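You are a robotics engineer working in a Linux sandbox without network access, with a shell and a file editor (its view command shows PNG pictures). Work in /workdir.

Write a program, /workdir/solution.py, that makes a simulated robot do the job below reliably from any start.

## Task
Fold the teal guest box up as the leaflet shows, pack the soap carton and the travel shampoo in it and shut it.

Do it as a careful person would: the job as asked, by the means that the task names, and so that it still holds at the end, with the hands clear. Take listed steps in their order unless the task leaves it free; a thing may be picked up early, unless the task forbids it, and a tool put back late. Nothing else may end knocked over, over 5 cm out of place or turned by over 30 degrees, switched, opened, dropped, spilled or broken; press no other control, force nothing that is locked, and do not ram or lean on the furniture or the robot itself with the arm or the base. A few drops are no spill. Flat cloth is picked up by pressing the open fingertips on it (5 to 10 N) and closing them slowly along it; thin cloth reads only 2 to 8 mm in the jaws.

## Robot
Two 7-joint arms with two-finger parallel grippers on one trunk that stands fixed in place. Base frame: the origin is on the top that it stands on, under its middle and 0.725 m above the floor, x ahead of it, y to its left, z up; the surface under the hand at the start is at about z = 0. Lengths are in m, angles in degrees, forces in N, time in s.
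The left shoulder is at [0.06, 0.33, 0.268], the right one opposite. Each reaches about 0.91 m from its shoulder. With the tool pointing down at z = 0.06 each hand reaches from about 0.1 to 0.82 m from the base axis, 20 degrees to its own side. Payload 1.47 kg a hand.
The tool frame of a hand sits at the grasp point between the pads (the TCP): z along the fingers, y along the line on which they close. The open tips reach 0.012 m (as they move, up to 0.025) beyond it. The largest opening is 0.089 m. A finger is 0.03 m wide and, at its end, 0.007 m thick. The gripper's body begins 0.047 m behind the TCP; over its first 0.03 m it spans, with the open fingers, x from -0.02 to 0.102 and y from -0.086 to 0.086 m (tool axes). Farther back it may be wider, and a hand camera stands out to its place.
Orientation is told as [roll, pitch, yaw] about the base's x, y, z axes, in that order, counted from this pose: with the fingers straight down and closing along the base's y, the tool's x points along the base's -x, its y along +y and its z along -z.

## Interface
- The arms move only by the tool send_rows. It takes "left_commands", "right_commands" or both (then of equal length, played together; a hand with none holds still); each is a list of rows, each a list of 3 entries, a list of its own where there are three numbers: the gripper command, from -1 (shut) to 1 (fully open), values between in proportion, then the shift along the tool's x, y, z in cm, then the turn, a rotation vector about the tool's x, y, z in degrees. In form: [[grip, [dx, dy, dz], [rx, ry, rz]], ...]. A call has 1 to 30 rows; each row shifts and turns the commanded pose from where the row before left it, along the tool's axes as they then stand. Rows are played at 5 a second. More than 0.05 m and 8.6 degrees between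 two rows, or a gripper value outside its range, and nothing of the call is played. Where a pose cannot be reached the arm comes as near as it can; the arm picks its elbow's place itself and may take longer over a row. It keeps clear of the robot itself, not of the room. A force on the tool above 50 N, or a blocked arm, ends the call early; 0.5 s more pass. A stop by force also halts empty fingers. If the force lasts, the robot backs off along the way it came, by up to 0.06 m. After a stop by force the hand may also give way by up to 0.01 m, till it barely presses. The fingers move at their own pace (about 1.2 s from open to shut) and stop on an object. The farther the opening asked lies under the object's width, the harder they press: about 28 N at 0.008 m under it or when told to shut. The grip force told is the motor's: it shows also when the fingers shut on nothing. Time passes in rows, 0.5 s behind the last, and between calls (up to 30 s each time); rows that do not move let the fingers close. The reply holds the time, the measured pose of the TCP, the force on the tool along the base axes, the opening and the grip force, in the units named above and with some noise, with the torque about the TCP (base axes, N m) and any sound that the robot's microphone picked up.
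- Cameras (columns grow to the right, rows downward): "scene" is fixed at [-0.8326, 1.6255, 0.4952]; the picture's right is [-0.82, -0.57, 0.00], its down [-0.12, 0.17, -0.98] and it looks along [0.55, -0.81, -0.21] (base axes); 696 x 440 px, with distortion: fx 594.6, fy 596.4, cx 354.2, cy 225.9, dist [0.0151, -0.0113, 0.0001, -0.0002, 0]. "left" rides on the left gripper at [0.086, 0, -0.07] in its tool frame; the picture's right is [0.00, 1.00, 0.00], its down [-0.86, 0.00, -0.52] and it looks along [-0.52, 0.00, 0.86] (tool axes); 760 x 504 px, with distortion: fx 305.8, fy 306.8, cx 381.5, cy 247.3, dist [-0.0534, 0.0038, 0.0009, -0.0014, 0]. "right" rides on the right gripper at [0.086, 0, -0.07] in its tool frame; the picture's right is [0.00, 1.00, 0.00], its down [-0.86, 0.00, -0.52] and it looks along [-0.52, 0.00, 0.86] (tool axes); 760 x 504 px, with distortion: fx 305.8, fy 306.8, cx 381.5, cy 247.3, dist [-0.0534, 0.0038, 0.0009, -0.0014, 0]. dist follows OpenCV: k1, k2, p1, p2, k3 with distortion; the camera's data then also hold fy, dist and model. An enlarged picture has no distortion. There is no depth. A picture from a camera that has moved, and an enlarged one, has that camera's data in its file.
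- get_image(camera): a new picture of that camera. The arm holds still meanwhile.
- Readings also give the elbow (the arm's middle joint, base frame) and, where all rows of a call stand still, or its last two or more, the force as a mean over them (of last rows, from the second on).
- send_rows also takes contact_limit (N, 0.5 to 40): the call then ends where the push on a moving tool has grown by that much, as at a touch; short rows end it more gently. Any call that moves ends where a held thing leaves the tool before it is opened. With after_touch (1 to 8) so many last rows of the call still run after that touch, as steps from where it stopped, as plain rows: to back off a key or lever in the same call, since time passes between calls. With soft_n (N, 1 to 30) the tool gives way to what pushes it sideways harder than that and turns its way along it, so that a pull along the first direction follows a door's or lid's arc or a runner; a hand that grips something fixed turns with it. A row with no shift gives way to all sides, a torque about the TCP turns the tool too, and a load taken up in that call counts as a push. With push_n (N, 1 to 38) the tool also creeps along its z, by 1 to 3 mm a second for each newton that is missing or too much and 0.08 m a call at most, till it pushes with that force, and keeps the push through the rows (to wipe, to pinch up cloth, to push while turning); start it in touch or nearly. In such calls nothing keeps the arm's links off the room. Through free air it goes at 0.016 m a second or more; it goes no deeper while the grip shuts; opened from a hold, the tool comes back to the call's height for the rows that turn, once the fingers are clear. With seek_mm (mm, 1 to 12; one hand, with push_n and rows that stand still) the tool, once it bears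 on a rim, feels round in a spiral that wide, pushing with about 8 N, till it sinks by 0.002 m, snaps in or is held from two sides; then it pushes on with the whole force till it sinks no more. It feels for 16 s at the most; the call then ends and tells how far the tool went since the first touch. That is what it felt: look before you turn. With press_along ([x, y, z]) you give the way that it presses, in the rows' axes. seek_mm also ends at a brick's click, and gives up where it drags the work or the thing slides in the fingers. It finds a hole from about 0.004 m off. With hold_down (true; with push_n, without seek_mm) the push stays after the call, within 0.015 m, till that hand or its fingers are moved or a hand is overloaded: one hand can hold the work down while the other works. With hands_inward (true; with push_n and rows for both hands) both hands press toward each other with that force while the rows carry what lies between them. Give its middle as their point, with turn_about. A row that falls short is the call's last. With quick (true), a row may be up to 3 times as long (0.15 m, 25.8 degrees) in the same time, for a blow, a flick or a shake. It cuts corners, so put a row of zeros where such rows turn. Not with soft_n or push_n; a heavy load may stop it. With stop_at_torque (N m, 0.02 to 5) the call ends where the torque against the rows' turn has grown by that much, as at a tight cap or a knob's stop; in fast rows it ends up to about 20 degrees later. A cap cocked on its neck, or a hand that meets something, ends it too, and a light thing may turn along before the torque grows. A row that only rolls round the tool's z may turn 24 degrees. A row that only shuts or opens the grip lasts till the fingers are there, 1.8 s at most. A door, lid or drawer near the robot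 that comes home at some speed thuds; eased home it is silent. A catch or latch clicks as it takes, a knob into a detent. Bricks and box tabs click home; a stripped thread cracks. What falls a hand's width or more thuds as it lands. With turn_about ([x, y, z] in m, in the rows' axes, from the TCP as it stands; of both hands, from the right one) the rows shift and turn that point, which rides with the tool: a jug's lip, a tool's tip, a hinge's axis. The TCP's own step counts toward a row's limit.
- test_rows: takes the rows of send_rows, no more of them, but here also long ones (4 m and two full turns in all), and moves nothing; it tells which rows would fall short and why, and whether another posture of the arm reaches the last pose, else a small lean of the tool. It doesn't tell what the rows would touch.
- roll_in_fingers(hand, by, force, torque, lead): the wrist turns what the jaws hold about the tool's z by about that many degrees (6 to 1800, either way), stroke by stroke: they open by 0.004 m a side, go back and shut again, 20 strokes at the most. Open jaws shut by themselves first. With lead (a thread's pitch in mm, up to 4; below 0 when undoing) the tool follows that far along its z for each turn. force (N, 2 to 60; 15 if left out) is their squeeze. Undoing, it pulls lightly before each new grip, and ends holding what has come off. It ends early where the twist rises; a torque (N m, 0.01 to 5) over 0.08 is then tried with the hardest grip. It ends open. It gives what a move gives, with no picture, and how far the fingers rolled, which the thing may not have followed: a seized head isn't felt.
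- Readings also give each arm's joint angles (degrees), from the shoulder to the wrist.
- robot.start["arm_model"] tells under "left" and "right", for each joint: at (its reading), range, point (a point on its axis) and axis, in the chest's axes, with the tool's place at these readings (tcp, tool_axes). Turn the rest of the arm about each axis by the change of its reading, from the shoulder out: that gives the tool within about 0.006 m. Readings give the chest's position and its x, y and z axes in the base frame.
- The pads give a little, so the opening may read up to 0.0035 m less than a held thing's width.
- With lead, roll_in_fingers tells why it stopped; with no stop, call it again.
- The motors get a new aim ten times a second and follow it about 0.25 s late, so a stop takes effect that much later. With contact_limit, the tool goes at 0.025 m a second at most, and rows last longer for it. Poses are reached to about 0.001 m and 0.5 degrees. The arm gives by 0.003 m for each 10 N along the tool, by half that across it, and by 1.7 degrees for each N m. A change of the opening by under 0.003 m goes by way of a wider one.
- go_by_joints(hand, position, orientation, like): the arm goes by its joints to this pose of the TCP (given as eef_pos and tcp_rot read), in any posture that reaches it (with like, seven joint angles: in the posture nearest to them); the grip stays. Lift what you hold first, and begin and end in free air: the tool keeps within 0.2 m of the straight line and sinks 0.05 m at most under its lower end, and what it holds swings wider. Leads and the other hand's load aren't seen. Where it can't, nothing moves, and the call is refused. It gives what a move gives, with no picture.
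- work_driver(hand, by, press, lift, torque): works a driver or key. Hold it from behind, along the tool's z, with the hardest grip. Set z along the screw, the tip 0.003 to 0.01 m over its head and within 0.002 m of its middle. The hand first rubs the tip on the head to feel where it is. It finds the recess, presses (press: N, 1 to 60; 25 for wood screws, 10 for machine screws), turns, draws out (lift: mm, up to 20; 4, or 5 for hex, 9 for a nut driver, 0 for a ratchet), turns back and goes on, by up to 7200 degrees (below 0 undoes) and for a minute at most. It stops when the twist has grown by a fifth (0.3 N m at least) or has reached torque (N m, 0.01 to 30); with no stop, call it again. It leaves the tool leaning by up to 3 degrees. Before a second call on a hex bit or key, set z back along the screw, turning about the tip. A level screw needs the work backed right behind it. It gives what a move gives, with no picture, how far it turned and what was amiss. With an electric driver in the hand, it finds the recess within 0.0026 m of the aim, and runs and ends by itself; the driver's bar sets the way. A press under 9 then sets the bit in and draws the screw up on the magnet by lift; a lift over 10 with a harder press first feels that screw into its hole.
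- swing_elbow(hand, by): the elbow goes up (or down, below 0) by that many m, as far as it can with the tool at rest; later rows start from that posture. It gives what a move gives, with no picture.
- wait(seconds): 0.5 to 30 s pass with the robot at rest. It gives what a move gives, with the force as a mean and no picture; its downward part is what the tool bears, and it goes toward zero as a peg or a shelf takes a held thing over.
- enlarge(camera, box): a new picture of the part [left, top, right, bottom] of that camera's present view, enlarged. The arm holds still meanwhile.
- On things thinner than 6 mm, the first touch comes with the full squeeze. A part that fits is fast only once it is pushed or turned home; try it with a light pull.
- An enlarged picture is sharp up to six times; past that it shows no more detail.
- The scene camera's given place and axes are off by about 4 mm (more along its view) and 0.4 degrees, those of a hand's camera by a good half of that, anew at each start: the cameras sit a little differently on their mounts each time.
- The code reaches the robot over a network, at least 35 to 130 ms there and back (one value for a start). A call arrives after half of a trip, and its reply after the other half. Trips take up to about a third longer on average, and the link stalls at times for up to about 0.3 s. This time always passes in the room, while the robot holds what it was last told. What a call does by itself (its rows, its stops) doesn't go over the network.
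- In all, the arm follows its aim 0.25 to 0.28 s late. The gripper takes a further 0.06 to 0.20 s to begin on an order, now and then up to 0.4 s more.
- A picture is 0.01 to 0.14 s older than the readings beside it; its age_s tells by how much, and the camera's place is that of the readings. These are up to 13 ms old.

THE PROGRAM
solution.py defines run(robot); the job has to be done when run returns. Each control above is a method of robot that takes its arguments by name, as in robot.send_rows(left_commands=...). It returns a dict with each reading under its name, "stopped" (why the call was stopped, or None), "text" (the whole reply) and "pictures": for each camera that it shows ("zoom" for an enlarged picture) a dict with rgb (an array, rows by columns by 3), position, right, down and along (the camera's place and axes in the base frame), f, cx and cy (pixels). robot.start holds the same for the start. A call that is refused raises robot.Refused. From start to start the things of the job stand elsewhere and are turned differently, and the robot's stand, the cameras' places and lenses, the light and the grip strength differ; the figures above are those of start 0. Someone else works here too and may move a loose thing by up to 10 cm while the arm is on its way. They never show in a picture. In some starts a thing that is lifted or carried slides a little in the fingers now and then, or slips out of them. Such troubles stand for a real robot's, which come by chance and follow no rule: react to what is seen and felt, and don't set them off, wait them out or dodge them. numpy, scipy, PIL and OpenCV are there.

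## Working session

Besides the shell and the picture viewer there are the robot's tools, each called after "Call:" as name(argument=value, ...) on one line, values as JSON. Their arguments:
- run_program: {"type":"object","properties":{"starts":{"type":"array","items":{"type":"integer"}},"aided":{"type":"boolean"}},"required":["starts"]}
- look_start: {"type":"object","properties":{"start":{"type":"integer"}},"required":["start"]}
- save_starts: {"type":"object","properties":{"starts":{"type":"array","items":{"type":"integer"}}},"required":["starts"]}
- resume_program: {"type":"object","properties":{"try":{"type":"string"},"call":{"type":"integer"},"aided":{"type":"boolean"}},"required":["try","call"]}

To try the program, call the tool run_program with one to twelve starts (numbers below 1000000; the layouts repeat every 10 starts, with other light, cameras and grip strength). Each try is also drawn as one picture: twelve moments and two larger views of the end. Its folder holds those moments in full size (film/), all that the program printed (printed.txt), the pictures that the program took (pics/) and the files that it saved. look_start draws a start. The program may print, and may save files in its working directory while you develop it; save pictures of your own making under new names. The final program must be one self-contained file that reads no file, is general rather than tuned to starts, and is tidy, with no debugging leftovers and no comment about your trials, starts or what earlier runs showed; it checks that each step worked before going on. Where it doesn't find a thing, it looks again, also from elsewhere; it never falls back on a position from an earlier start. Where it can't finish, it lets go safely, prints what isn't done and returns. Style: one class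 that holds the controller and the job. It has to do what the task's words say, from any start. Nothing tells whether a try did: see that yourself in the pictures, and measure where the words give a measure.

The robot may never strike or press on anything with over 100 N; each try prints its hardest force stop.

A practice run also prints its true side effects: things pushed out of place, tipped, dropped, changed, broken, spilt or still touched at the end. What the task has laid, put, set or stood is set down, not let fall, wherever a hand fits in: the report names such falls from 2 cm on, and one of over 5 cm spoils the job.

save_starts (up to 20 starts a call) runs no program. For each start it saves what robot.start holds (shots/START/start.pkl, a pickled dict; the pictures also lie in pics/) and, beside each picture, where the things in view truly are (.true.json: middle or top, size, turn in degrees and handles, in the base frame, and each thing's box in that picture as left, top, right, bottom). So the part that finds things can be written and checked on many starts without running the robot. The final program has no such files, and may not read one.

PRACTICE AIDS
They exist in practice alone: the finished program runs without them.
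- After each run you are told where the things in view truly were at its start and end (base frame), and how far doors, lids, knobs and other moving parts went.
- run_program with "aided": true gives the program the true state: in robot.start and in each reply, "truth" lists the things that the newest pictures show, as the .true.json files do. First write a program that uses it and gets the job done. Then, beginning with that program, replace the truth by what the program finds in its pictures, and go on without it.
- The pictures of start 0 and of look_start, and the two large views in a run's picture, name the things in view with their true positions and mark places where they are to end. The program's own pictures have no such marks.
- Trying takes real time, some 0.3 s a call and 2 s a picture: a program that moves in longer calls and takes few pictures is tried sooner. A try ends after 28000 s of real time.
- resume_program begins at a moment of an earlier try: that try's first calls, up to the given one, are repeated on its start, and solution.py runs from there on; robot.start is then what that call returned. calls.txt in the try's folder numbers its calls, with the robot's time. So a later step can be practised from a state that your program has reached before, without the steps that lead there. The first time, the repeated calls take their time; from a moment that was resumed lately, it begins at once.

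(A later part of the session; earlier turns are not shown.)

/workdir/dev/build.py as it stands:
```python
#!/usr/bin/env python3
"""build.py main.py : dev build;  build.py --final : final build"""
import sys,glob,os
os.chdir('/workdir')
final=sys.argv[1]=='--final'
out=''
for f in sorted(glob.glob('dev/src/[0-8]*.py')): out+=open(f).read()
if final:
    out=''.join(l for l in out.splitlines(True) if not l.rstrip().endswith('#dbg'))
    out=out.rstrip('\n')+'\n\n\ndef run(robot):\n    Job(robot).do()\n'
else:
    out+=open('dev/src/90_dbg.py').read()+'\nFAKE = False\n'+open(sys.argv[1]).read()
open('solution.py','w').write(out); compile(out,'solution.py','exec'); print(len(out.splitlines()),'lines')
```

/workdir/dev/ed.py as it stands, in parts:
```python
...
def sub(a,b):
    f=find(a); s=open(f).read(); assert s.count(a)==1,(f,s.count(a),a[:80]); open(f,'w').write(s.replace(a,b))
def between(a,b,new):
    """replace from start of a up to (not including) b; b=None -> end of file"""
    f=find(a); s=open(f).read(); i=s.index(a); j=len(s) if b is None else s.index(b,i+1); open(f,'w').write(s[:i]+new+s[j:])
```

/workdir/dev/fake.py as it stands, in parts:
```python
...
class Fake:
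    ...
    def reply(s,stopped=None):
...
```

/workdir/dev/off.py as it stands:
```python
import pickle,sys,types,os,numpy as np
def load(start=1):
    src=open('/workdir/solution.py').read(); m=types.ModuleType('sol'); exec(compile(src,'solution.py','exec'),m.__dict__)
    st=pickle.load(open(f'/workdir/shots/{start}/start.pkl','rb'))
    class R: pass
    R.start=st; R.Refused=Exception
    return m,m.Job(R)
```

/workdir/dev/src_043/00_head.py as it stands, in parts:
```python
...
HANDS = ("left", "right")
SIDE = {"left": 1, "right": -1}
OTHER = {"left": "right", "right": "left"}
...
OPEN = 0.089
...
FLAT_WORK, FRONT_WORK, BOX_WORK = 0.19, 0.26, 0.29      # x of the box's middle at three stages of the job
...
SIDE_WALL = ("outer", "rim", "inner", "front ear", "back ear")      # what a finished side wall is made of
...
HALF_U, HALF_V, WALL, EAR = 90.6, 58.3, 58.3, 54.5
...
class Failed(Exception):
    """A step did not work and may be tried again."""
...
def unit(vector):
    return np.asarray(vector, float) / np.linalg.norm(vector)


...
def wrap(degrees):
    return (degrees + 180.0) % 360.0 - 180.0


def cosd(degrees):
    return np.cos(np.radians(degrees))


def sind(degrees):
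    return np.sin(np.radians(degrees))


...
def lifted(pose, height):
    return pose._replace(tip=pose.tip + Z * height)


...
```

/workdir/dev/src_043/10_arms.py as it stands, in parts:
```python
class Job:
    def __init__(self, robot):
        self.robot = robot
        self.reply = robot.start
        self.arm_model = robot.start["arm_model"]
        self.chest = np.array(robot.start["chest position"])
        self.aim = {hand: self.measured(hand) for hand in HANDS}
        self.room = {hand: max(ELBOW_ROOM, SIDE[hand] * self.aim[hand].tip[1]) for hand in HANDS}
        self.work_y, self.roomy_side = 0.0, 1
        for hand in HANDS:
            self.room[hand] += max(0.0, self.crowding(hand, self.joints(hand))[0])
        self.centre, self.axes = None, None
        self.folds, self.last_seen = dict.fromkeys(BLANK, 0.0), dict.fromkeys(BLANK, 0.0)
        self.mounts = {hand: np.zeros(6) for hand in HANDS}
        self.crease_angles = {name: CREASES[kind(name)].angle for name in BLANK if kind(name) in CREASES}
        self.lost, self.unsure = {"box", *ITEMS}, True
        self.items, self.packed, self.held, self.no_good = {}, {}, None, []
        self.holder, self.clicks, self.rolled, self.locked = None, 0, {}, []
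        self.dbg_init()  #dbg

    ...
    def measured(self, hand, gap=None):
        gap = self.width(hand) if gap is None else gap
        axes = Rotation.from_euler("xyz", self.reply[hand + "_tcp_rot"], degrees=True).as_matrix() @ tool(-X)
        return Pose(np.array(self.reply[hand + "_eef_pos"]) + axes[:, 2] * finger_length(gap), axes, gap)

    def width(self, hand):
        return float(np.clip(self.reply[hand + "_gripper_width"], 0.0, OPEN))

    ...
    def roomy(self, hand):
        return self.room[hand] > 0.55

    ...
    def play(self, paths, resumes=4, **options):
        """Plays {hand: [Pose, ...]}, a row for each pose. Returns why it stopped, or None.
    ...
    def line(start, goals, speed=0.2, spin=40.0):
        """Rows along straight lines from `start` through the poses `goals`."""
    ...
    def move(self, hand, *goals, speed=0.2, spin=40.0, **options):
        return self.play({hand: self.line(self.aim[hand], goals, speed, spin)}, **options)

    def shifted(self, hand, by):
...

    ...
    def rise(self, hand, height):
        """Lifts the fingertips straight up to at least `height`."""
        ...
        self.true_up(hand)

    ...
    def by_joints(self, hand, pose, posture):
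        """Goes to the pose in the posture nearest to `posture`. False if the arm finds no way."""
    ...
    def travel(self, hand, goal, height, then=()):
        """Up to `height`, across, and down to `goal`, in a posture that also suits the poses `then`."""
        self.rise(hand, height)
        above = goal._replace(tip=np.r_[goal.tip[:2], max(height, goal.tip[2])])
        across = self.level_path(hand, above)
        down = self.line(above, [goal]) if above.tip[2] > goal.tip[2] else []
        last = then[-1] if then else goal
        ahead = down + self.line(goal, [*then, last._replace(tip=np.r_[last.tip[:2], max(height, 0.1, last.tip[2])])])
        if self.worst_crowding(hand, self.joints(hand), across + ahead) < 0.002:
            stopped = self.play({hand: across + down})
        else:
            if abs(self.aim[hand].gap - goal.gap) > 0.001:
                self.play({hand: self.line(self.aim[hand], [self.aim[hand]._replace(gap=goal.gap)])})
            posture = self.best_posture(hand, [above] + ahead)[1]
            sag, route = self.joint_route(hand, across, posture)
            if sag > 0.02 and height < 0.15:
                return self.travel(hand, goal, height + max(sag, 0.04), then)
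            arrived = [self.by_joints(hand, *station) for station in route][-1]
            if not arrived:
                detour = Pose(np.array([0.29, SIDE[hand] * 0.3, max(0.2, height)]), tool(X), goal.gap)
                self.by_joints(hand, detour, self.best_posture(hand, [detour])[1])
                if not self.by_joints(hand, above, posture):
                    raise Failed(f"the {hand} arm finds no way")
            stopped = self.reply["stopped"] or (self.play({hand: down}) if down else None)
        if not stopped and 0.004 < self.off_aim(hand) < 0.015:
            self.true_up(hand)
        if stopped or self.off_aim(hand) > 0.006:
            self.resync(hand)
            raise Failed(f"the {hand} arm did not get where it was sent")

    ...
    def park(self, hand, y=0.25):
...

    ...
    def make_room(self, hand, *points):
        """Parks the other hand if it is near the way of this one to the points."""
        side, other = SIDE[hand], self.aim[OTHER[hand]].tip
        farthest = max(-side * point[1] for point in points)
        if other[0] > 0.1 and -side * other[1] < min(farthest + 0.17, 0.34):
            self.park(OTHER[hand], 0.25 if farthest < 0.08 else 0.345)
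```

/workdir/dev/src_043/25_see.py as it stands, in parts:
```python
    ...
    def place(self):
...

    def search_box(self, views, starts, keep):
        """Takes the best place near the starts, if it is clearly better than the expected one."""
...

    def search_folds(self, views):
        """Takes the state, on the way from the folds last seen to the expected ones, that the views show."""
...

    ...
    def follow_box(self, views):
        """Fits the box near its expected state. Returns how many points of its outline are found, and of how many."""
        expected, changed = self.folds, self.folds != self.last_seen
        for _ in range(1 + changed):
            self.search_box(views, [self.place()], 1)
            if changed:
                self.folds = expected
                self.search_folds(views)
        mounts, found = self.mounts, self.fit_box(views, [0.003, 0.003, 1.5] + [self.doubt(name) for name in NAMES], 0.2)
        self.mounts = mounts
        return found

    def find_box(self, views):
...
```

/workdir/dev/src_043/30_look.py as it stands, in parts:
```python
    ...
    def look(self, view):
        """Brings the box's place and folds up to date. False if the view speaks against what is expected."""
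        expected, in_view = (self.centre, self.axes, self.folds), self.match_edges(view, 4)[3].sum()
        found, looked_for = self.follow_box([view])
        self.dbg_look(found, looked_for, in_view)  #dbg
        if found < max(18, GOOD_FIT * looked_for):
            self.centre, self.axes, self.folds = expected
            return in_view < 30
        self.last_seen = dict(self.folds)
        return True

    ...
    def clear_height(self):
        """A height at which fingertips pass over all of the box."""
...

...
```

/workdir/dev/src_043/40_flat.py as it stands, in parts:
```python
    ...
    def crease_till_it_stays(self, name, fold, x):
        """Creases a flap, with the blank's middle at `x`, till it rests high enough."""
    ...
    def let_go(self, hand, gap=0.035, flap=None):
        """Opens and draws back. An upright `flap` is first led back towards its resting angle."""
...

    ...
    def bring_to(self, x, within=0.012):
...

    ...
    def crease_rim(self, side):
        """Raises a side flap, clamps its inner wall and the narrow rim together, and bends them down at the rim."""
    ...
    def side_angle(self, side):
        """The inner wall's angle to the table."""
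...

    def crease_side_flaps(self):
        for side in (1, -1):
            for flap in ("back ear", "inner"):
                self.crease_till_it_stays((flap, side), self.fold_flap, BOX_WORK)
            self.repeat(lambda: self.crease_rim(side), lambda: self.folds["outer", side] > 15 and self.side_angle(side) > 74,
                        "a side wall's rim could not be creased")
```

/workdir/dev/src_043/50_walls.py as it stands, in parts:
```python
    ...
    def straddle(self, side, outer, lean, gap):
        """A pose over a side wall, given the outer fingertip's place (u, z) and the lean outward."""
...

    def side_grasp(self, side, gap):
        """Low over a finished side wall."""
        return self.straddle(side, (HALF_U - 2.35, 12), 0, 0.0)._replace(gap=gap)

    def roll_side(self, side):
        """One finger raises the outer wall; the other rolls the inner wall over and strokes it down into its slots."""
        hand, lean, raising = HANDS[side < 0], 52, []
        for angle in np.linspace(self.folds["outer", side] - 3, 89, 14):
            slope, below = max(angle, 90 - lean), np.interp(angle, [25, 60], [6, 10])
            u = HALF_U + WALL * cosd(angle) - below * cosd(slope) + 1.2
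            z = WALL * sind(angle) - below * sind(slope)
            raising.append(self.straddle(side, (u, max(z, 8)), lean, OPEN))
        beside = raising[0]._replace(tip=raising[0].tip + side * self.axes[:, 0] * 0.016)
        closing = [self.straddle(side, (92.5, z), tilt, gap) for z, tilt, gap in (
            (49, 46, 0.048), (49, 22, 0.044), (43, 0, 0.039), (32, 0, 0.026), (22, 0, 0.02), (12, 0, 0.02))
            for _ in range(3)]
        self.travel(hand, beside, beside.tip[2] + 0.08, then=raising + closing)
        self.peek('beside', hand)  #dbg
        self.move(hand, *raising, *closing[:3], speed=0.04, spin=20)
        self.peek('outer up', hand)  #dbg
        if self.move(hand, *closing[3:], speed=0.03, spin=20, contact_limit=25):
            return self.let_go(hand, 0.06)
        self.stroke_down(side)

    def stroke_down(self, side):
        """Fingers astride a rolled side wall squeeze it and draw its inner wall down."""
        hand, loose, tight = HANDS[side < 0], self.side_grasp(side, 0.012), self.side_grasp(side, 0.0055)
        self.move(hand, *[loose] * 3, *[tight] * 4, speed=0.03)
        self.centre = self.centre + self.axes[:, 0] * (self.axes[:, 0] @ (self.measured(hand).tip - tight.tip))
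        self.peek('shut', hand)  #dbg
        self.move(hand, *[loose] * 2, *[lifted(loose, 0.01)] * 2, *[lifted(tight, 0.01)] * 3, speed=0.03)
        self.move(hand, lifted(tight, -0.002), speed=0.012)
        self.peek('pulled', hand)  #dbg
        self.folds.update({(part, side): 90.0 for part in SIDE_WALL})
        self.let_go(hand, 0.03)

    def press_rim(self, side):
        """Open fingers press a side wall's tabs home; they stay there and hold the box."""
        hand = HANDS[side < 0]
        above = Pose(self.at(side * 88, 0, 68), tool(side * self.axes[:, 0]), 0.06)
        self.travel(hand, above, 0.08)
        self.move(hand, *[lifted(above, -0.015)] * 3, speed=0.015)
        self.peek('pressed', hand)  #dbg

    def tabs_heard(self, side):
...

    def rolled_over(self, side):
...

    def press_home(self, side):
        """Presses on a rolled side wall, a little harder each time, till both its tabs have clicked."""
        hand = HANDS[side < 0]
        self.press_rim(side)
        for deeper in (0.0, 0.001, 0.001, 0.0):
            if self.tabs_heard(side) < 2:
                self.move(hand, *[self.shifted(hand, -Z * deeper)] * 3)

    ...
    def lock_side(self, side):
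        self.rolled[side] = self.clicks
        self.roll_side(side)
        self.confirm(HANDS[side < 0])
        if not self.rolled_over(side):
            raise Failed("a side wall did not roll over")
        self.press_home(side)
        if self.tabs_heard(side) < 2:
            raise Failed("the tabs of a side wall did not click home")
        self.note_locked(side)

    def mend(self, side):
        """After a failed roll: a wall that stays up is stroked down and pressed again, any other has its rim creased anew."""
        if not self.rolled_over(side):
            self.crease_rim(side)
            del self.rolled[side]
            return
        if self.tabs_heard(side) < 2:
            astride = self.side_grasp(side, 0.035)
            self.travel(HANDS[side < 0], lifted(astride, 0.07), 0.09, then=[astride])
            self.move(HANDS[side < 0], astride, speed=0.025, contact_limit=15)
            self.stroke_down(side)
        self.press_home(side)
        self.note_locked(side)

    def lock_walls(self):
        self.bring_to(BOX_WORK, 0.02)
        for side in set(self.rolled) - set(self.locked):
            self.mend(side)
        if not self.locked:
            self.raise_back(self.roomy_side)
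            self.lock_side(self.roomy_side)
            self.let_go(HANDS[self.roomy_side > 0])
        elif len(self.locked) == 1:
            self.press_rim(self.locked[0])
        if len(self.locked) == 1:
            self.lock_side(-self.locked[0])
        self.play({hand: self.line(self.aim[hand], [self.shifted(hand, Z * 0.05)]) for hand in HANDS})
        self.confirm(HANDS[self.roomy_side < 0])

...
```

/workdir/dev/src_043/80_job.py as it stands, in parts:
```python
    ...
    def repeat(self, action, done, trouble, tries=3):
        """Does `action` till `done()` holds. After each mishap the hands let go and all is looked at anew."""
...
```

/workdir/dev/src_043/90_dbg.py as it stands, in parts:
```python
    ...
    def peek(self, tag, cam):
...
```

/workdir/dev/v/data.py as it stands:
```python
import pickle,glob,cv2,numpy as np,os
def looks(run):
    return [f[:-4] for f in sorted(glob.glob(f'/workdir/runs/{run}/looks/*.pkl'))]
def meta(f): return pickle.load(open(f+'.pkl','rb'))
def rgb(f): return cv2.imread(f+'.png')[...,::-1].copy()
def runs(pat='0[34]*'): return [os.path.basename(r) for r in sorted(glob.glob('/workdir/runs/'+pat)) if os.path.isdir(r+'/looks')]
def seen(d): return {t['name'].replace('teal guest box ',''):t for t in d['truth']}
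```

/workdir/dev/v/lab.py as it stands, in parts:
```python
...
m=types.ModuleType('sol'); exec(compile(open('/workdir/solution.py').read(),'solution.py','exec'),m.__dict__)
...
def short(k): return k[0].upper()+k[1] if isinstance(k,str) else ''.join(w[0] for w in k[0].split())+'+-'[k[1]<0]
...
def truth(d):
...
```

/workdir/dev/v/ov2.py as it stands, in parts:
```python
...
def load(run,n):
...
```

```bash
cd /workdir; grep -h -A3 "<refused" runs/04*/log.txt runs/039*/log.txt runs/037*/log.txt 2>/dev/null | sed -E 's/ b=\[[^]]*\]//; s/ e=\[[^]]*\]\/[0-9]+//; s/ F=\[[^]]*\]//; s/ +/ /g' | cut -c1-130 | head -70; cat dev/ed.py; cat dev/v/t3.py | head -50
```

```text
 <refused left [0.2895 0.345 0.06 ] it found no way there; nothing moved
[302 502s] by_joints<travel<set_down l p=[0.29 0.3 0.2 ] w=42.2 j=[ 7 -51 0 157 0 74 7] 
[303 506s] by_joints<travel<set_down l p=[0.289 0.345 0.061] w=42.2 j=[ -16 -32 -1 172 20 46 -121] 
 <304> held: box=[0.293, 0.005, 0.001] yaw=91.0 tilt=0 BW=87 FW=85 LBE=90 LFE=90 LIW=90 LOW=90 LWT=89 L=-40 RIW=92 ROW=90 RWT=87
--
 <refused right [ 0.2895 -0.345 0.06 ] it found no way there; nothing moved
[35 47s] by_joints<travel<set_down r p=[ 0.29 -0.301 0.2 ] w=52.0 j=[ -3 -52 9 157 7 74 0] 
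[36 51s] by_joints<travel<set_down r p=[ 0.29 -0.345 0.06 ] w=52.0 j=[ -24 -32 10 171 27 48 -126] 
 <37> held: box=[0.145, 0.098, 0.001] yaw=108.0 tilt=0
--
 <refused right [ 0.2895 -0.345 0.06 ] it found no way there; nothing moved
[27 41s] by_joints<travel<set_down r p=[ 0.29 -0.3 0.2 ] w=52.0 j=[ -4 -52 9 157 7 74 0] 
[28 44s] by_joints<travel<set_down r p=[ 0.289 -0.345 0.06 ] w=52.0 j=[ -24 -32 9 171 27 47 -126] 
 <29> held: box=[0.145, 0.098, 0.001] yaw=108.0 tilt=0
--
 <refused left [0.2895 0.345 0.06 ] it found no way there; nothing moved
[312 513s] by_joints<travel<set_down l p=[0.29 0.3 0.2 ] w=41.9 j=[ 8 -51 0 157 0 74 8] 
[313 516s] by_joints<travel<set_down l p=[0.29 0.345 0.06 ] w=41.9 j=[ -16 -32 0 172 20 46 -121] 
 <314> held: box=[0.29, 0.004, 0.001] yaw=90.0 tilt=0 BW=88 FW=85 LBE=90 LFE=90 LIW=90 LOW=90 LWT=89 L=-41 RIW=91 ROW=90 RWT=88
--
 <refused right [0.0996 0.1506 0.1 ] it found no way there; nothing moved
[28 36s] by_joints<travel<pick r p=[ 0.29 -0.3 0.2 ] w=78.2 j=[ 7 -51 0 159 0 72 8] 
 <refused right [0.0996 0.1506 0.1 ] it found no way there; nothing moved
 <way soap ('left', 1, 0) -1.024
 <way soap ('left', -1, 0) -1.199
 <way soap ('left', 1, 15) -1.064
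--
 <refused left [0.2895 0.345 0.06 ] it found no way there; nothing moved
[298 492s] by_joints<travel<set_down l p=[0.29 0.3 0.2 ] w=41.9 j=[ 7 -51 0 157 0 74 8] 
[299 495s] by_joints<travel<set_down l p=[0.289 0.345 0.06 ] w=41.9 j=[ -16 -32 0 172 20 46 -121] 
 <300> held: box=[0.294, -0.001, 0.001] yaw=89.0 tilt=0 BW=88 FW=84 LBE=90 LFE=90 LIW=91 LOW=90 LWT=88 L=-40 RIW=91 ROW=90 RWT=88
--
 <refused right [ 0.1346 -0.2168 0.1207] it found no way there; nothing moved
 <route right [0.001]
[57 54s] by_joints<travel<travel r p=[ 0.29 -0.345 0.121] w=42.1 j=[ 0 -18 39 158 -30 73 143] 
[58 55s] travel<travel<set_down r p=[ 0.288 -0.344 0.059] w=42.1 j=[ -4 -2 42 158 -41 68 158] 
--
 <refused right [ 0.2895 -0.345 0.06 ] it found no way there; nothing moved
[358 582s] by_joints<travel<set_down r p=[ 0.29 -0.3 0.2 ] w=42.0 j=[ 8 -51 0 157 0 74 7] 
[359 586s] by_joints<travel<set_down r p=[ 0.29 -0.345 0.06 ] w=42.0 j=[ -16 -31 0 171 20 46 -120] 
 <360> held: box=[0.282, -0.027, 0.001] yaw=87.0 tilt=0 BW=88 FW=85 LIW=92 LOW=90 LWT=89 L=-43 RBE=90 RFE=90 RIW=90 ROW=90 RWT=89
--
 <refused left [0.2895 0.345 0.06 ] it found no way there; nothing moved
[325 537s] by_joints<travel<set_down l p=[0.29 0.3 0.2 ] w=42.0 j=[ 7 -51 0 157 0 74 7] 
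[326 541s] by_joints<travel<set_down l p=[0.289 0.345 0.06 ] w=42.0 j=[ -16 -32 0 172 20 46 -121] 
 <327> held: box=[0.295, -0.002, 0.001] yaw=90.0 tilt=0 BW=90 FW=84 LBE=90 LFE=90 LIW=90 LOW=90 LWT=90 L=-38 RIW=92 ROW=90 RWT=87
--
 <refused left [0.1668 0.1071 0.08 ] it found no way there; nothing moved
[65 102s] rise<carry<raise_a_handle r p=[ 0.155 -0.037 0.08 ] w=0.1 j=[ 3 40 90 134 130 -58 39] 
 <carry left -0.011599999999999989 22
[66 104s] rise<travel<park r p=[ 0.154 -0.036 0.101] w=0.1 j=[ 1 40 93 133 133 -60 37] 
--
 <refused right [ 0.2895 -0.345 0.06 ] it found no way there; nothing moved
[27 38s] by_joints<travel<bring_over r p=[ 0.29 -0.3 0.2 ] w=52.2 j=[ -3 -52 9 157 7 74 0] 
[28 41s] by_joints<travel<bring_over r p=[ 0.29 -0.345 0.06 ] w=52.2 j=[ -24 -31 9 171 26 47 -126] 
[29 44s] touch_down<put_aside<move_away r p=[ 0.29 -0.345 0.005] w=52.2 j=[ -19 -16 8 172 34 31 -132] row 12 (right hand): touch
--
 <refused left [0.3 0.16 0.24] it found no way there; nothing moved
[352 574s] by_joints<travel<survey l p=[0.29 0.3 0.217] w=88.4 j=[ -3 -52 8 156 7 75 0] 
[353 575s] by_joints<travel<survey l p=[0.3 0.16 0.241] w=88.4 j=[ -6 -44 32 144 22 77 13] 
[354 576s] travel<survey<repeat r p=[ 0.301 -0.161 0.241] w=88.8 j=[ 34 -37 1 145 1 71 34] 
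--
 <refused right [ 0.2966 -0.1066 0.2176] it found no way there; nothing moved
[372 603s] rise<travel<survey l p=[0.292 0.033 0.215] w=0.1 j=[ 11 -23 36 133 14 66 40] 
[373 604s] by_joints<true_up<rise l p=[0.294 0.031 0.218] w=0.1 j=[ 11 -23 36 133 14 67 40] 
[374 606s] travel<survey<repeat l p=[0.294 0.042 0.21 ] w=84.8 O=[ 0 -27 7] j=[ 12 -24 35 137 16 63 38] 
--
 <refused left [0.3 0.16 0.24] it found no way there; nothing moved
 <refused left [0.29 0.3 0.2176] it found no way there; nothing moved
 <refused left [0.3 0.16 0.24] it found no way there; nothing moved
import glob
def find(a):
    fs=[f for f in sorted(glob.glob('/workdir/dev/src/*.py')) if a in open(f).read()]
    assert len(fs)==1,(fs,a[:80]); return fs[0]
def sub(a,b):
    f=find(a); s=open(f).read(); assert s.count(a)==1,(f,s.count(a),a[:80]); open(f,'w').write(s.replace(a,b))
def between(a,b,new):
    """replace from start of a up to (not including) b; b=None -> end of file"""
    f=find(a); s=open(f).read(); i=s.index(a); j=len(s) if b is None else s.index(b,i+1); open(f,'w').write(s[:i]+new+s[j:])
import sys; sys.path[:0]=['/workdir/dev/v']
from lab import *
from ov2 import load
from multiprocessing import Pool
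PEEK={'survey','pushed','swept','raised','clamped','bent','beside','outer up','shut','pulled','pressed','tuck','ajar','bending','entered','released'}
FIX=len(sys.argv)>2 and sys.argv[2]=='fix'
def one(r):
    out=[]
    for f in looks(r):
        d=meta(f)
        if d['tag'] in PEEK or 'check_item' in d['tag']: continue
        j,f,d,v=load(r,f[-3:])
        if FIX and (d['locked'] or d['tag']=='lock_side'):
            Fo=truth(d)[1]
            if d['tag']=='lock_side' and len(d['locked'])==1 or d['tag']=='lock_walls': j.folds.update(front=84.5,back=88.5)
        iv=j.match_edges(v,4)[3].sum(); got=j.follow_box([v]); T,Fo,S=truth(d); e=1000*j.axes.T@(j.centre-np.r_[T[:2],0])
        out.append((d['tag'],r[-3:],f[-3:],got[0],got[1],iv,e[0],e[1],m.wrap(j.place()[2]-T[2])))
    return out
if __name__=='__main__':
    R=runs(sys.argv[1]+'*'); rows=sum(Pool(2).map(one,R),[])
    tags=sorted({r[0] for r in rows})
    for t in tags:
        q=[r for r in rows if r[0]==t and r[4]>=20]
        if not q: continue
        s=np.array([r[3]/r[4] for r in q]); e=np.array([r[6:9] for r in q]); k=s.argmin()
        print(f'{t:34s} n={len(q):3d} share min {s.min():.2f} med {np.median(s):.2f} found min {min(r[3] for r in q)} worst {q[k][1:6]} mean {e.mean(0)} max {abs(e).max(0)}')
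```

```bash
cd /workdir/dev; python3 - <<'EOF'
from ed import *
between('''    def side_grasp(self, side, gap):''','''    def press_rim(self, side):''','''    def side_grasp(self, side, gap):
        """Low over a finished side wall."""
        return self.straddle(side, (HALF_U - 2.35, 16), 0, 0.0)._replace(gap=gap)

    def roll_side(self, side):
        """One finger raises the outer wall; the other rolls the inner wall over and strokes it down into its slots."""
        hand, lean, raising = HANDS[side < 0], 52, []
        for angle in np.linspace(self.folds["outer", side] - 3, 89, 14):
            slope, below = max(angle, 90 - lean), np.interp(angle, [25, 60], [6, 10])
            u = HALF_U + WALL * cosd(angle) - below * cosd(slope) + 1.2
            z = WALL * sind(angle) - below * sind(slope)
            raising.append(self.straddle(side, (u, max(z, 8)), lean, OPEN))
        overhang = max(WALL * cosd(self.side_angle(side)) / 1000, 0.0)
        beside = raising[0]._replace(tip=raising[0].tip + side * self.axes[:, 0] * (0.016 + overhang))
        # The fingers follow their orders late: in small steps the outer one keeps the wall up all the same.
        tipping = [self.straddle(side, (92.5, 49), lean - 6 * share, OPEN - 0.041 * share) for share in np.linspace(0, 1, 13)]
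        rolling = [self.straddle(side, (92.5, z), tilt, gap) for z, tilt, gap in (
            (49, 22, 0.044), (43, 0, 0.039), (37, 0, 0.032), (32, 0, 0.026), (23, 0, 0.02), (16, 0, 0.02)) for _ in range(3)]
        self.travel(hand, beside, beside.tip[2] + 0.08, then=raising + tipping[-1:] + rolling)
        self.rolled[side] = self.clicks
        self.peek('beside', hand)  #dbg
        self.move(hand, *raising, *tipping, *tipping[-1:] * 2, speed=0.04, spin=20)
        self.peek('outer up', hand)  #dbg
        if self.width(hand) > tipping[-1].gap + 0.006 or self.move(hand, *rolling, speed=0.03, spin=20, contact_limit=25):
            self.let_go(hand, 0.07)
            raise Failed("a side wall jammed between the fingers")
        self.stroke_down(side)

    def stroke_down(self, side):
        """Fingers astride a rolled side wall squeeze it and draw its inner wall down."""
        hand, loose, tight = HANDS[side < 0], self.side_grasp(side, 0.012), self.side_grasp(side, 0.0047)
        self.move(hand, *[loose] * 3, *[tight] * 4, speed=0.03)
        self.centre = self.centre + self.axes[:, 0] * (self.axes[:, 0] @ (self.measured(hand).tip - tight.tip))
        self.peek('shut', hand)  #dbg
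        self.move(hand, lifted(tight, -0.011), speed=0.012)
        self.peek('pulled', hand)  #dbg
        self.folds.update({(part, side): 90.0 for part in SIDE_WALL})
        self.let_go(hand, 0.03)

''')
sub('''        self.rolled[side] = self.clicks
        self.roll_side(side)
''','''        self.roll_side(side)
''')
between('''    def mend(self, side):''','''        if self.tabs_heard(side) < 2:
            astride''','''    def mend(self, side):
        """After a failed roll: a wall that stays up is stroked down and pressed again. One that sprang back is left
        to be rolled again, with its rim creased anew if that crease has given way or this has happened before."""
        if not self.rolled_over(side):
            del self.rolled[side]
            self.failed_rolls += 1
            if self.side_angle(side) - self.folds["outer", side] < 90 or self.failed_rolls % 2 == 0:
                self.crease_rim_till_it_stays(side, anew=True)
            return
''')
sub('''        self.bring_to(BOX_WORK, 0.02)
        for side in set(self.rolled) - set(self.locked):''','''        self.bring_to(BOX_WORK, 0.01 if self.rolled else 0.02)
        for side in set(self.rolled) - set(self.locked):''')
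sub('''self.holder, self.clicks, self.rolled, self.locked = None, 0, {}, []''','''self.holder, self.clicks, self.rolled, self.failed_rolls, self.locked = None, 0, {}, 0, []''')
between('''    def crease_side_flaps(self):''',None,'''    def crease_rim_till_it_stays(self, side, anew=False):
        if anew:
            self.crease_rim(side)
        self.repeat(lambda: self.crease_rim(side), lambda: self.folds["outer", side] > 15 and self.side_angle(side) > 74,
                    "a side wall's rim could not be creased")

    def crease_side_flaps(self):
        for side in (1, -1):
            for flap in ("back ear", "inner"):
                self.crease_till_it_stays((flap, side), self.fold_flap, BOX_WORK)
            self.crease_rim_till_it_stays(side)
''')
sub('''                if not self.by_joints(hand, above, posture):
                    raise Failed(f"the {hand} arm finds no way")
            stopped = self.reply["stopped"] or (self.play({hand: down}) if down else None)
''','''                if not any(self.by_joints(hand, pose, posture) for pose in (above, lifted(above, 0.06), lifted(above, 0.14))):
                    raise Failed(f"the {hand} arm finds no way")
            stopped = self.reply["stopped"] or (self.move(hand, goal) if self.aim[hand].tip[2] > goal.tip[2] + 1e-4 else None)
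''')
between('''        side, other = SIDE[hand], self.aim[OTHER[hand]].tip
        farthest''',None,'''        other, tip = OTHER[hand], self.aim[OTHER[hand]].tip
        needed, most = max(SIDE[other] * point[1] for point in points) + 0.17, 0.5 if self.roomy(other) else 0.345
        if tip[0] > 0.1 and SIDE[other] * tip[1] < min(needed, most - 0.005):
            self.park(other, 0.25 if needed < 0.25 else np.clip(needed + 0.04, 0.345, most))
''')
sub('''        for hand in HANDS:
            self.rise(hand, self.clear_height())
''','''        for hand in HANDS:
            self.rise(hand, self.clear_height())
        apart = self.aim["left"].tip - self.aim["right"].tip
        if np.linalg.norm(apart) < 0.2:
            self.play({hand: self.line(self.aim[hand], [self.shifted(hand, SIDE[hand] * 0.04 * unit(apart * [1, 1, 0]))])
                       for hand in HANDS})
''')
sub('''        found, looked_for = self.follow_box([view])
        self.dbg_look''','''        found, looked_for = self.follow_box([view])
        if looked_for < 18:
            self.centre, self.axes, self.folds = expected
            found, looked_for = self.fit_nearby([view])
        self.dbg_look''')
sub('''                self.search_folds(views)
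        mounts, found =''','''                self.search_folds(views)
        return self.fit_nearby(views)

    def fit_nearby(self, views):
        mounts, found =''')
EOF
sed -n 1,40p v/ov2.py; cat e.py
```

```text
import sys; sys.path[:0]=['/workdir/dev/v']
from lab import *
# ov2.py RUN_start:n[:t|e] ...   fitted (default), t = truth, e = expected
def load(run,n):
    j=job(run); f=f'/workdir/runs/{run}/looks/{int(n):03d}'; d=meta(f)
    j.centre,j.axes,j.folds,j.last_seen,j.mounts,j.locked=d['centre'],d['axes'],dict(d['folds']),dict(d['last_seen']),d['mounts'],d['locked']
    j.items={k:m.Item(*v) for k,v in d['items'].items()}
    return j,f,d,view(j,f,d)
if __name__=='__main__':
    ims=[]
    for a in sys.argv[1:]:
        run,n,*k=a.split(':'); j,f,d,v=load(run,n)
        if k==['t']: set_truth(j,d)
        elif not k: print(a,j.follow_box([v]),j.place()*[1000,1000,1],{short(k):round(x) for k,x in j.folds.items() if abs(x)>2})
        ims.append(overlay(j,f,v))
    sheet(ims,c=1 if len(ims)==1 else 2,W=1520)
import os, re, sys, traceback
PEEK = set()
def run(robot):
    j = Job(robot)
    try: j.do()
    except Exception as e:
        j.log(traceback.format_exc()); print('CRASH', j.robot.n, repr(e))
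```

```bash
cd /workdir; python3 dev/build.py dev/e.py; cd dev/v; python3 - <<'EOF'
import sys; sys.path[:0]=['/workdir/dev/v']
from lab import *
from ov2 import load
for r,n in (('043_start203',475),('043_start206',466),('043_start211',352),('043_start206',498),('043_start207',350),('043_start202',63),('043_start209',326),('043_start219',337),('043_start205',361)):
    j,f,d,v=load(r,n); a=j.fit_nearby([v]); T=truth(d)[0]; print(r,n,a,(1000*j.axes.T@(j.centre-np.r_[T[:2],0])).round(1), round(m.wrap(j.place()[2]-T[2]),1))
    j,f,d,v=load(r,n); j.search_box([v],[j.place()],1); print('    search', j.place().round(3), T, end=' '); j.search_folds([v]); print({short(k):round(x) for k,x in j.folds.items() if abs(x-d['folds'][k])>2})
EOF
```

```text
1985 lines
043_start203 475 (np.int64(26), 30) [0.8 0.9 0. ] -0.6
    search [ 0.292 -0.021 91.461] [ 0.292 -0.023 92.   ] {'Li': 0}
043_start206 466 (np.int64(25), 27) [0.8 1.7 0. ] 0.9
    search [ 0.289 -0.023 90.445] [ 0.291 -0.024 90.   ] {'Li': 0}
043_start211 352 (np.int64(24), 27) [0.  1.1 0. ] 0.3
    search [ 0.288  0.035 93.694] [ 0.289  0.031 94.   ] {}
043_start206 498 (0, 0) [0.  0.8 0. ] -0.3
    search [ 0.289 -0.024 90.721] [ 0.29  -0.024 91.   ] {}
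043_start207 350 (0, 0) [-0.5  1.6  0. ] -0.1
    search [ 0.29   0.001 89.851] [ 0.292  0.001 90.   ] {}
043_start202 63 (np.int64(63), 109) [ 0.5 -0.6  0. ] -0.2
    search [  0.176   0.111 106.47 ] [  0.144   0.1   108.   ] {'Fr': 41, 'fe+': -10, 'fe-': -10}
043_start209 326 (np.int64(9), 31) [-1.1 -0.5  0. ] 0.3
    search [ 0.286  0.058 93.568] [ 0.288  0.027 90.   ] {'Ba': 98, 'o+': 103, 'r+': 99, 'i+': 105}
043_start219 337 (np.int64(5), 34) [ 8.5 -1.2  0. ] 0.8
    search [ 0.288  0.009 85.868] [ 0.291  0.011 88.   ] {}
043_start205 361 (np.int64(47), 86) [1.7 0.7 0. ] 0.5
    search [ 0.286 -0.016 92.355] [ 0.29  -0.027 91.   ] {}
```

```bash
cd /workdir; TH=0.008 python3 dev/fake.py 9 3 8 5 2>&1 | tail -30 | cut -c1-220
```

```text
[253 501s] press_rim<press_home<lock_side l p=[0.2 [0. 0. 0.] w=60.0 j=[-30 -31  82 149  46  45 106]  heard: click, click
The box is folded, packed and shut.
== 3 t= 21 44 162 231 400 502 551 635 663 calls 333 looks 41 cpu 11
   <pick soap right -1 0 <carry left -0.011300000000000004 21 <carry left 0.0088 4 <pick soap right 1 0 <pick shampoo right 1 0 drags 0
     travel<survey<find_things l crowd0 0.008
     lever<fold_flap<raise_a_handle hands -dist -0.013
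     fold_flap<raise_a_handle<crease_front_wall hands -dist -0.011
     sweep_front_ear<crease_front_ears<do hands -dist -0.013
     travel<pinch<raise_back l crowd1 0.010
     crease_lid_flaps<prepare_lid<do l crowd0 0.011
[239 459s] press_rim<press_home<lock_side r p=[ 0. [0. 0. 0.] w=60.0 j=[ 18 -14  28 159  12  34 125]  heard: click, click
[256 495s] press_rim<press_home<lock_side l p=[0.2 [0. 0. 0.] w=60.0 j=[-30 -30  82 149  45  45 106]  heard: click, click
The box is folded, packed and shut.
== 8 t= 17 39 156 226 394 496 564 646 673 calls 349 looks 42 cpu 11
   <pick soap left 1 15 <carry left -0.011300000000000046 21 <carry left 0.0088 4 <pick soap left 1 0 <pick shampoo right 1 30 <pick shampoo right 1 0 drags 0
     travel<fold_flap<raise_a_handle l crowd0 0.011
     lever<fold_flap<raise_a_handle hands -dist -0.012
     fold_flap<raise_a_handle<crease_front_wall hands -dist -0.010
     sweep_front_ear<crease_front_ears<do hands -dist -0.013
     travel<pinch<raise_back l crowd1 0.011
     travel<bring_over<put_in_box l crowd0 0.009
     crease_lid_flaps<prepare_lid<do l crowd0 0.011
[237 461s] press_rim<press_home<lock_side r p=[ 0. [0. 0. 0.] w=60.0 j=[  3 -16  43 159  20  35 119]  heard: click, click
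[254 498s] press_rim<press_home<lock_side l p=[0.2 [0. 0. 0.] w=60.0 j=[-30 -31  82 149  45  45 106]  heard: click, click
The box is folded, packed and shut.
== 5 t= 18 42 158 228 396 499 546 630 658 calls 332 looks 41 cpu 11
   <pick shampoo right -1 0 <carry left -0.011300000000000004 21 <carry left 0.0088 4 <pick soap right 1 0 <pick shampoo right 1 0 drags 0
     sweep_front_ear<crease_front_ears<do hands -dist -0.013
     travel<pinch<raise_back l crowd1 0.011
     crease_lid_flaps<prepare_lid<do l crowd0 0.011
```

```bash
cd /workdir; sed -i "s/^PEEK = .*/PEEK = {'outer up', 'shut', 'pulled'}/" dev/e.py; python3 dev/build.py dev/e.py; cp -r dev/src dev/src_044
```

```text
1985 lines
```

Call:
run_program(starts=[300,301,302,303,304,305,306,307,308,309,319,329], aided=true)

```text
start 300: the program ran to its end; ended at 722 s after 439 calls; force stops 4, the hardest at 58 N; side effects: guestbox flap is still touched; picture: runs/044_start300/film.png
truly, at the start (base frame, m): teal guest box middle [0.079, 0.174, 0.001], turned -95.0 degrees; soap carton middle [0.087, 0.579, 0.012], turned -83.0 degrees; teal guest box inside top [0.083, 0.173, 0.002], turned -95.0 degrees; travel shampoo middle [0.196, -0.111, 0.011], turned 179.0 degrees; teal guest box tuck flap middle [0.335, 0.153, 0.001], turned to -0.0 degrees (shut 90.0, open 0.0); leaflet middle [0.484, 0.3, 0.133], turned -74.0 degrees; teal guest box right lid wing middle [0.246, 0.056, 0.001], turned to 0.0 degrees (shut 90.0, open 0.0); teal guest box lid middle [0.252, 0.16, 0.001], turned to -0.0 degrees (shut 90.0, open 0.0); teal guest box right back ear middle [0.155, 0.053, 0.001], turned to 0.0 degrees (shut 90.0, open 0.0); teal guest box left lid wing middle [0.262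, 0.264, 0.001], turned to 0.0 degrees (shut 90.0, open 0.0); teal guest box back wall middle [0.166, 0.167, 0.001], turned to -0.0 degrees (shut 90.0, open 0.0)
truly, at the end (base frame, m): teal guest box middle [0.296, 0.044, 0.001], turned 98.0 degrees; soap carton middle [0.087, 0.579, 0.012], turned -83.0 degrees; teal guest box inside top [0.292, 0.044, 0.002], turned 98.0 degrees; travel shampoo middle [0.29, -0.35, 0.011], turned 90.0 degrees; teal guest box right inner wall middle [0.277, 0.176, 0.058], turned to 35.5 degrees (shut 90.0, open 0.0); teal guest box left inner wall middle [0.317, -0.107, 0.055], turned to 17.3 degrees (shut 90.0, open 0.0); teal guest box right front ear middle [0.32, 0.139, 0.032], turned to 85.1 degrees (shut 90.0, open 0.0); teal guest box right back ear middle [0.219, 0.133, 0.037], turned to 65.2 degrees (shut 90.0, open 0.0); teal guest box right wall top middle [0.276, 0.186, 0.03], turned to 49.4 degrees (shut 90.0, open 0.0); teal guest box left wall top middle [0.316, -0.1, 0.025], turned to 40.3 degrees (shut 90.0, open 0.0); teal guest box left back ear middle [0.247, -0.056, 0.038], turned to 82.3 degrees (shut 90.0, open 0.0); teal guest box right outer wall middle [0.279, 0.16, 0.014], turned to 26.9 degrees (shut 90.0, open 0.0); teal guest box left front ear middle [0.345, -0.04, 0.032], turned to 85.3 degrees (shut 90.0, open 0.0); teal guest box left outer wall middle [0.312, -0.073, 0.012], turned to 21.6 degrees (shut 90.0, open 0.0); teal guest box front wall middle [0.358, 0.053, 0.029], turned to 81.4 degrees (shut 90.0, open 0.0); teal guest box left lid wing middle [0.151, -0.082, 0.044], turned to 0.3 degrees (shut 90.0, open 0.0)
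truly, parts that move: teal guest box tuck flap turns from 90 (shut) to 0 (open) degrees: -0 at the start, -1.4 to 0.1 on the way, -1.4 at the end; teal guest box right lid wing turns from 90 (shut) to 0 (open) degrees: 0 at the start, 0 to 1 on the way, 0.8 at the end; teal guest box lid turns from 90 (shut) to 0 (open) degrees: -0 at the start, -65.6 to 0.4 on the way, -37 at the end; teal guest box right back ear turns from 90 (shut) to 0 (open) degrees: 0 at the start, 0 to 161.4 on the way, 65.2 at the end; teal guest box left lid wing turns from 90 (shut) to 0 (open) degrees: 0 at the start, 0 to 0.5 on the way, 0.3 at the end; teal guest box back wall turns from 90 (shut) to 0 (open) degrees: -0 at the start, -0.5 to 89.3 on the way, 41.4 at the end; teal guest box right inner wall turns from 90 (shut) to 0 (open) degrees: 0 at the start, 0 to 115 on the way, 35.5 at the end; teal guest box right outer wall turns from 90 (shut) to 0 (open) degrees: -0 at the start, -0 to 92.2 on the way, 26.9 at the end
[70 101s] rise<carry<raise_a_handle l p=[0.165 0.1 2: the arm would meet the other arm; short by 0.032 m and 0.0 degrees)
[276 439s] crease_rim<repeat<crease_rim_till_it_st 34] row 2 (left hand): the force on the tool passed its limit at 50 N 
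[280 446s] crease_rim<repeat<crease_rim_till_it_st 37] row 5 (left hand): the force on the tool passed its limit at 50 N 
Looking again: the tabs of a side wall did not click home.
   <325> MISHAP the tabs of a side wall did not cl    <325> MISHAP the tabs of a side wall did not click home
[346 568s] pinch<raise_back<lock_walls l p=[0.25   57] row 3 (left hand): the force on the tool passed its limit at 58 N 
Looking again: the box does not look as it should.
[385 632s] pinch<raise_back<lock_walls l p=[0.244  57] row 3 (left hand): the force on the tool passed its limit at 56 N 
Looking again: the fingers missed the card.
Looking again: the fingers missed the card.
Looking again: the fingers missed the card.
Stopped: the side walls do not lock. Not done: set up and lock the walls; pack the soap and the shampoo; crease the lid's flaps; shut the lid.

start 301: the program ran to its end; ended at 744 s after 423 calls; force stops 0; side effects: none; picture: runs/044_start301/film.png
truly, at the start (base frame, m): teal guest box middle [0.199, 0.208, 0.001], turned 73.0 degrees; soap carton middle [0.16, -0.071, 0.012], turned 161.0 degrees; teal guest box inside top [0.195, 0.209, 0.002], turned 73.0 degrees; travel shampoo middle [0.102, 0.669, 0.011], turned 112.0 degrees; teal guest box left front ear middle [0.246, 0.074, 0.001], turned to -0.0 degrees (shut 90.0, open 0.0); teal guest box front wall middle [0.282, 0.182, 0.001], turned to 0.0 degrees (shut 90.0, open 0.0); teal guest box right front ear middle [0.315, 0.292, 0.001], turned to -0.0 degrees (shut 90.0, open 0.0); teal guest box left outer wall middle [0.163, 0.094, 0.001], turned to -0.0 degrees (shut 90.0, open 0.0); teal guest box left wall top middle [0.153, 0.064, 0.001], turned to 0.0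 degrees (shut 90.0, open 0.0)
truly, at the end (base frame, m): teal guest box middle [0.267, 0.117, 0.001], turned 175.0 degrees; teal guest box lid middle [0.267, 0.113, 0.057], turned to 94.8 degrees (shut 90.0, open 0.0); teal guest box back wall middle [0.262, 0.057, 0.03], turned to 87.2 degrees (shut 90.0, open 0.0); teal guest box front wall middle [0.273, 0.176, 0.03], turned to 87.6 degrees (shut 90.0, open 0.0); teal guest box tuck flap middle [0.272, 0.171, 0.029], turned to 84.3 degrees (shut 90.0, open 0.0); teal guest box left wall top middle [0.356, 0.109, 0.059], turned to 87.8 degrees (shut 90.0, open 0.0); teal guest box right wall top middle [0.179, 0.125, 0.059], turned to 87.3 degrees (shut 90.0, open 0.0); teal guest box left back ear middle [0.353, 0.075, 0.03], turned to 89.5 degrees (shut 90.0, open 0.0); teal guest box left lid wing middle [0.349, 0.107, 0.035], turned to 90.7 degrees (shut 90.0, open 0.0); teal guest box left inner wall middle [0.353, 0.109, 0.031], turned to 91.5 degrees (shut 90.0, open 0.0); teal guest box right inner wall middle [0.182, 0.124, 0.031], turned to 91.9 degrees (shut 90.0, open 0.0); teal guest box left outer wall middle [0.358, 0.109, 0.03], turned to 89.5 degrees (shut 90.0, open 0.0); teal guest box right outer wall middle [0.177, 0.125, 0.03], turned to 89.5 degrees (shut 90.0, open 0.0)
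truly, parts that move: teal guest box left front ear turns from 90 (shut) to 0 (open) degrees: -0 at the start, -58.1 to 172 on the way, 89.5 at the end; teal guest box front wall turns from 90 (shut) to 0 (open) degrees: 0 at the start, 0 to 159.3 on the way, 87.6 at the end; teal guest box right front ear turns from 90 (shut) to 0 (open) degrees: -0 at the start, -58.1 to 168.6 on the way, 89.5 at the end; teal guest box left outer wall turns from 90 (shut) to 0 (open) degrees: -0 at the start, -0 to 90.5 on the way, 89.5 at the end; teal guest box left wall top turns from 90 (shut) to 0 (open) degrees: 0 at the start, -3.4 to 93.2 on the way, 87.8 at the end; teal guest box left inner wall turns from 90 (shut) to 0 (open) degrees: 0 at the start, 0 to 105.5 on the way, 91.5 at the end; teal guest box left back ear turns from 90 (shut) to 0 (open) degrees: 0 at the start, 0 to 160.8 on the way, 89.5 at the end; teal guest box right outer wall turns from 90 (shut) to 0 (open) degrees: -0 at the start, -0.1 to 91.5 on the way, 89.5 at the end
[274 478s] press_rim<press_home<lock_side l p=[0.2 3.8, 14.7] w=61.6 j=[ 16 -14  29 158  12  35 122]  heard: click, click
[293 516s] press_rim<press_home<lock_side r p=[ 0. 61.1 O=[-2  0 12] j=[-29 -32  81 149  46  47 107]  heard: click, click
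Looking again: a finger came down on the shampoo.
The box is folded, packed and shut.

start 302: the program ran to its end; ended at 785 s after 468 calls; force stops 1, the hardest at 50 N; side effects: none; picture: runs/044_start302/film.png
truly, at the start (base frame, m): teal guest box middle [0.145, 0.098, 0.001], turned 108.0 degrees; soap carton middle [0.165, -0.169, 0.012], turned -92.0 degrees; teal guest box inside top [0.141, 0.097, 0.002], turned 108.0 degrees; travel shampoo middle [0.163, 0.458, 0.011], turned -7.0 degrees; teal guest box left front ear middle [0.262, 0.016, 0.001], turned to -0.0 degrees (shut 90.0, open 0.0); teal guest box front wall middle [0.227, 0.125, 0.001], turned to 0.0 degrees (shut 90.0, open 0.0); teal guest box left outer wall middle [0.182, -0.016, 0.001], turned to -0.0 degrees (shut 90.0, open 0.0); teal guest box left wall top middle [0.191, -0.046, 0.001], turned to -0.0 degrees (shut 90.0, open 0.0); teal guest box left inner wall middle [0.201, -0.075, 0.001], turned to 0.0 degrees (shut 90.0, open 0.0); teal guest box right front ear middle [0.191, 0.233, 0.001], turned to -0.0 degrees (shut 90.0, open 0.0); teal guest box left back ear middle [0.098, -0.037, 0.001], turned to 0.0 degrees (shut 90.0, open 0.0); teal guest box right outer wall middle [0.107, 0.212, 0.001], turned to -0.0 degrees (shut 90.0, open 0.0)
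truly, at the end (base frame, m): teal guest box middle [0.269, 0.113, 0.001], turned 176.0 degrees; teal guest box lid middle [0.268, 0.11, 0.057], turned to 94.3 degrees (shut 90.0, open 0.0); teal guest box back wall middle [0.264, 0.054, 0.03], turned to 87.8 degrees (shut 90.0, open 0.0); teal guest box front wall middle [0.273, 0.173, 0.03], turned to 87.3 degrees (shut 90.0, open 0.0); teal guest box tuck flap middle [0.273, 0.168, 0.029], turned to 84.9 degrees (shut 90.0, open 0.0); teal guest box right wall top middle [0.18, 0.12, 0.059], turned to 87.5 degrees (shut 90.0, open 0.0); teal guest box left wall top middle [0.357, 0.107, 0.059], turned to 87.3 degrees (shut 90.0, open 0.0); teal guest box left back ear middle [0.354, 0.073, 0.029], turned to 89.5 degrees (shut 90.0, open 0.0); teal guest box left lid wing middle [0.35, 0.105, 0.035], turned to 90.6 degrees (shut 90.0, open 0.0); teal guest box right inner wall middle [0.183, 0.12, 0.031], turned to 91.8 degrees (shut 90.0, open 0.0); teal guest box left inner wall middle [0.354, 0.107, 0.031], turned to 92.0 degrees (shut 90.0, open 0.0); teal guest box right outer wall middle [0.178, 0.12, 0.03], turned to 89.5 degrees (shut 90.0, open 0.0); teal guest box left outer wall middle [0.359, 0.107, 0.03], turned to 89.5 degrees (shut 90.0, open 0.0)
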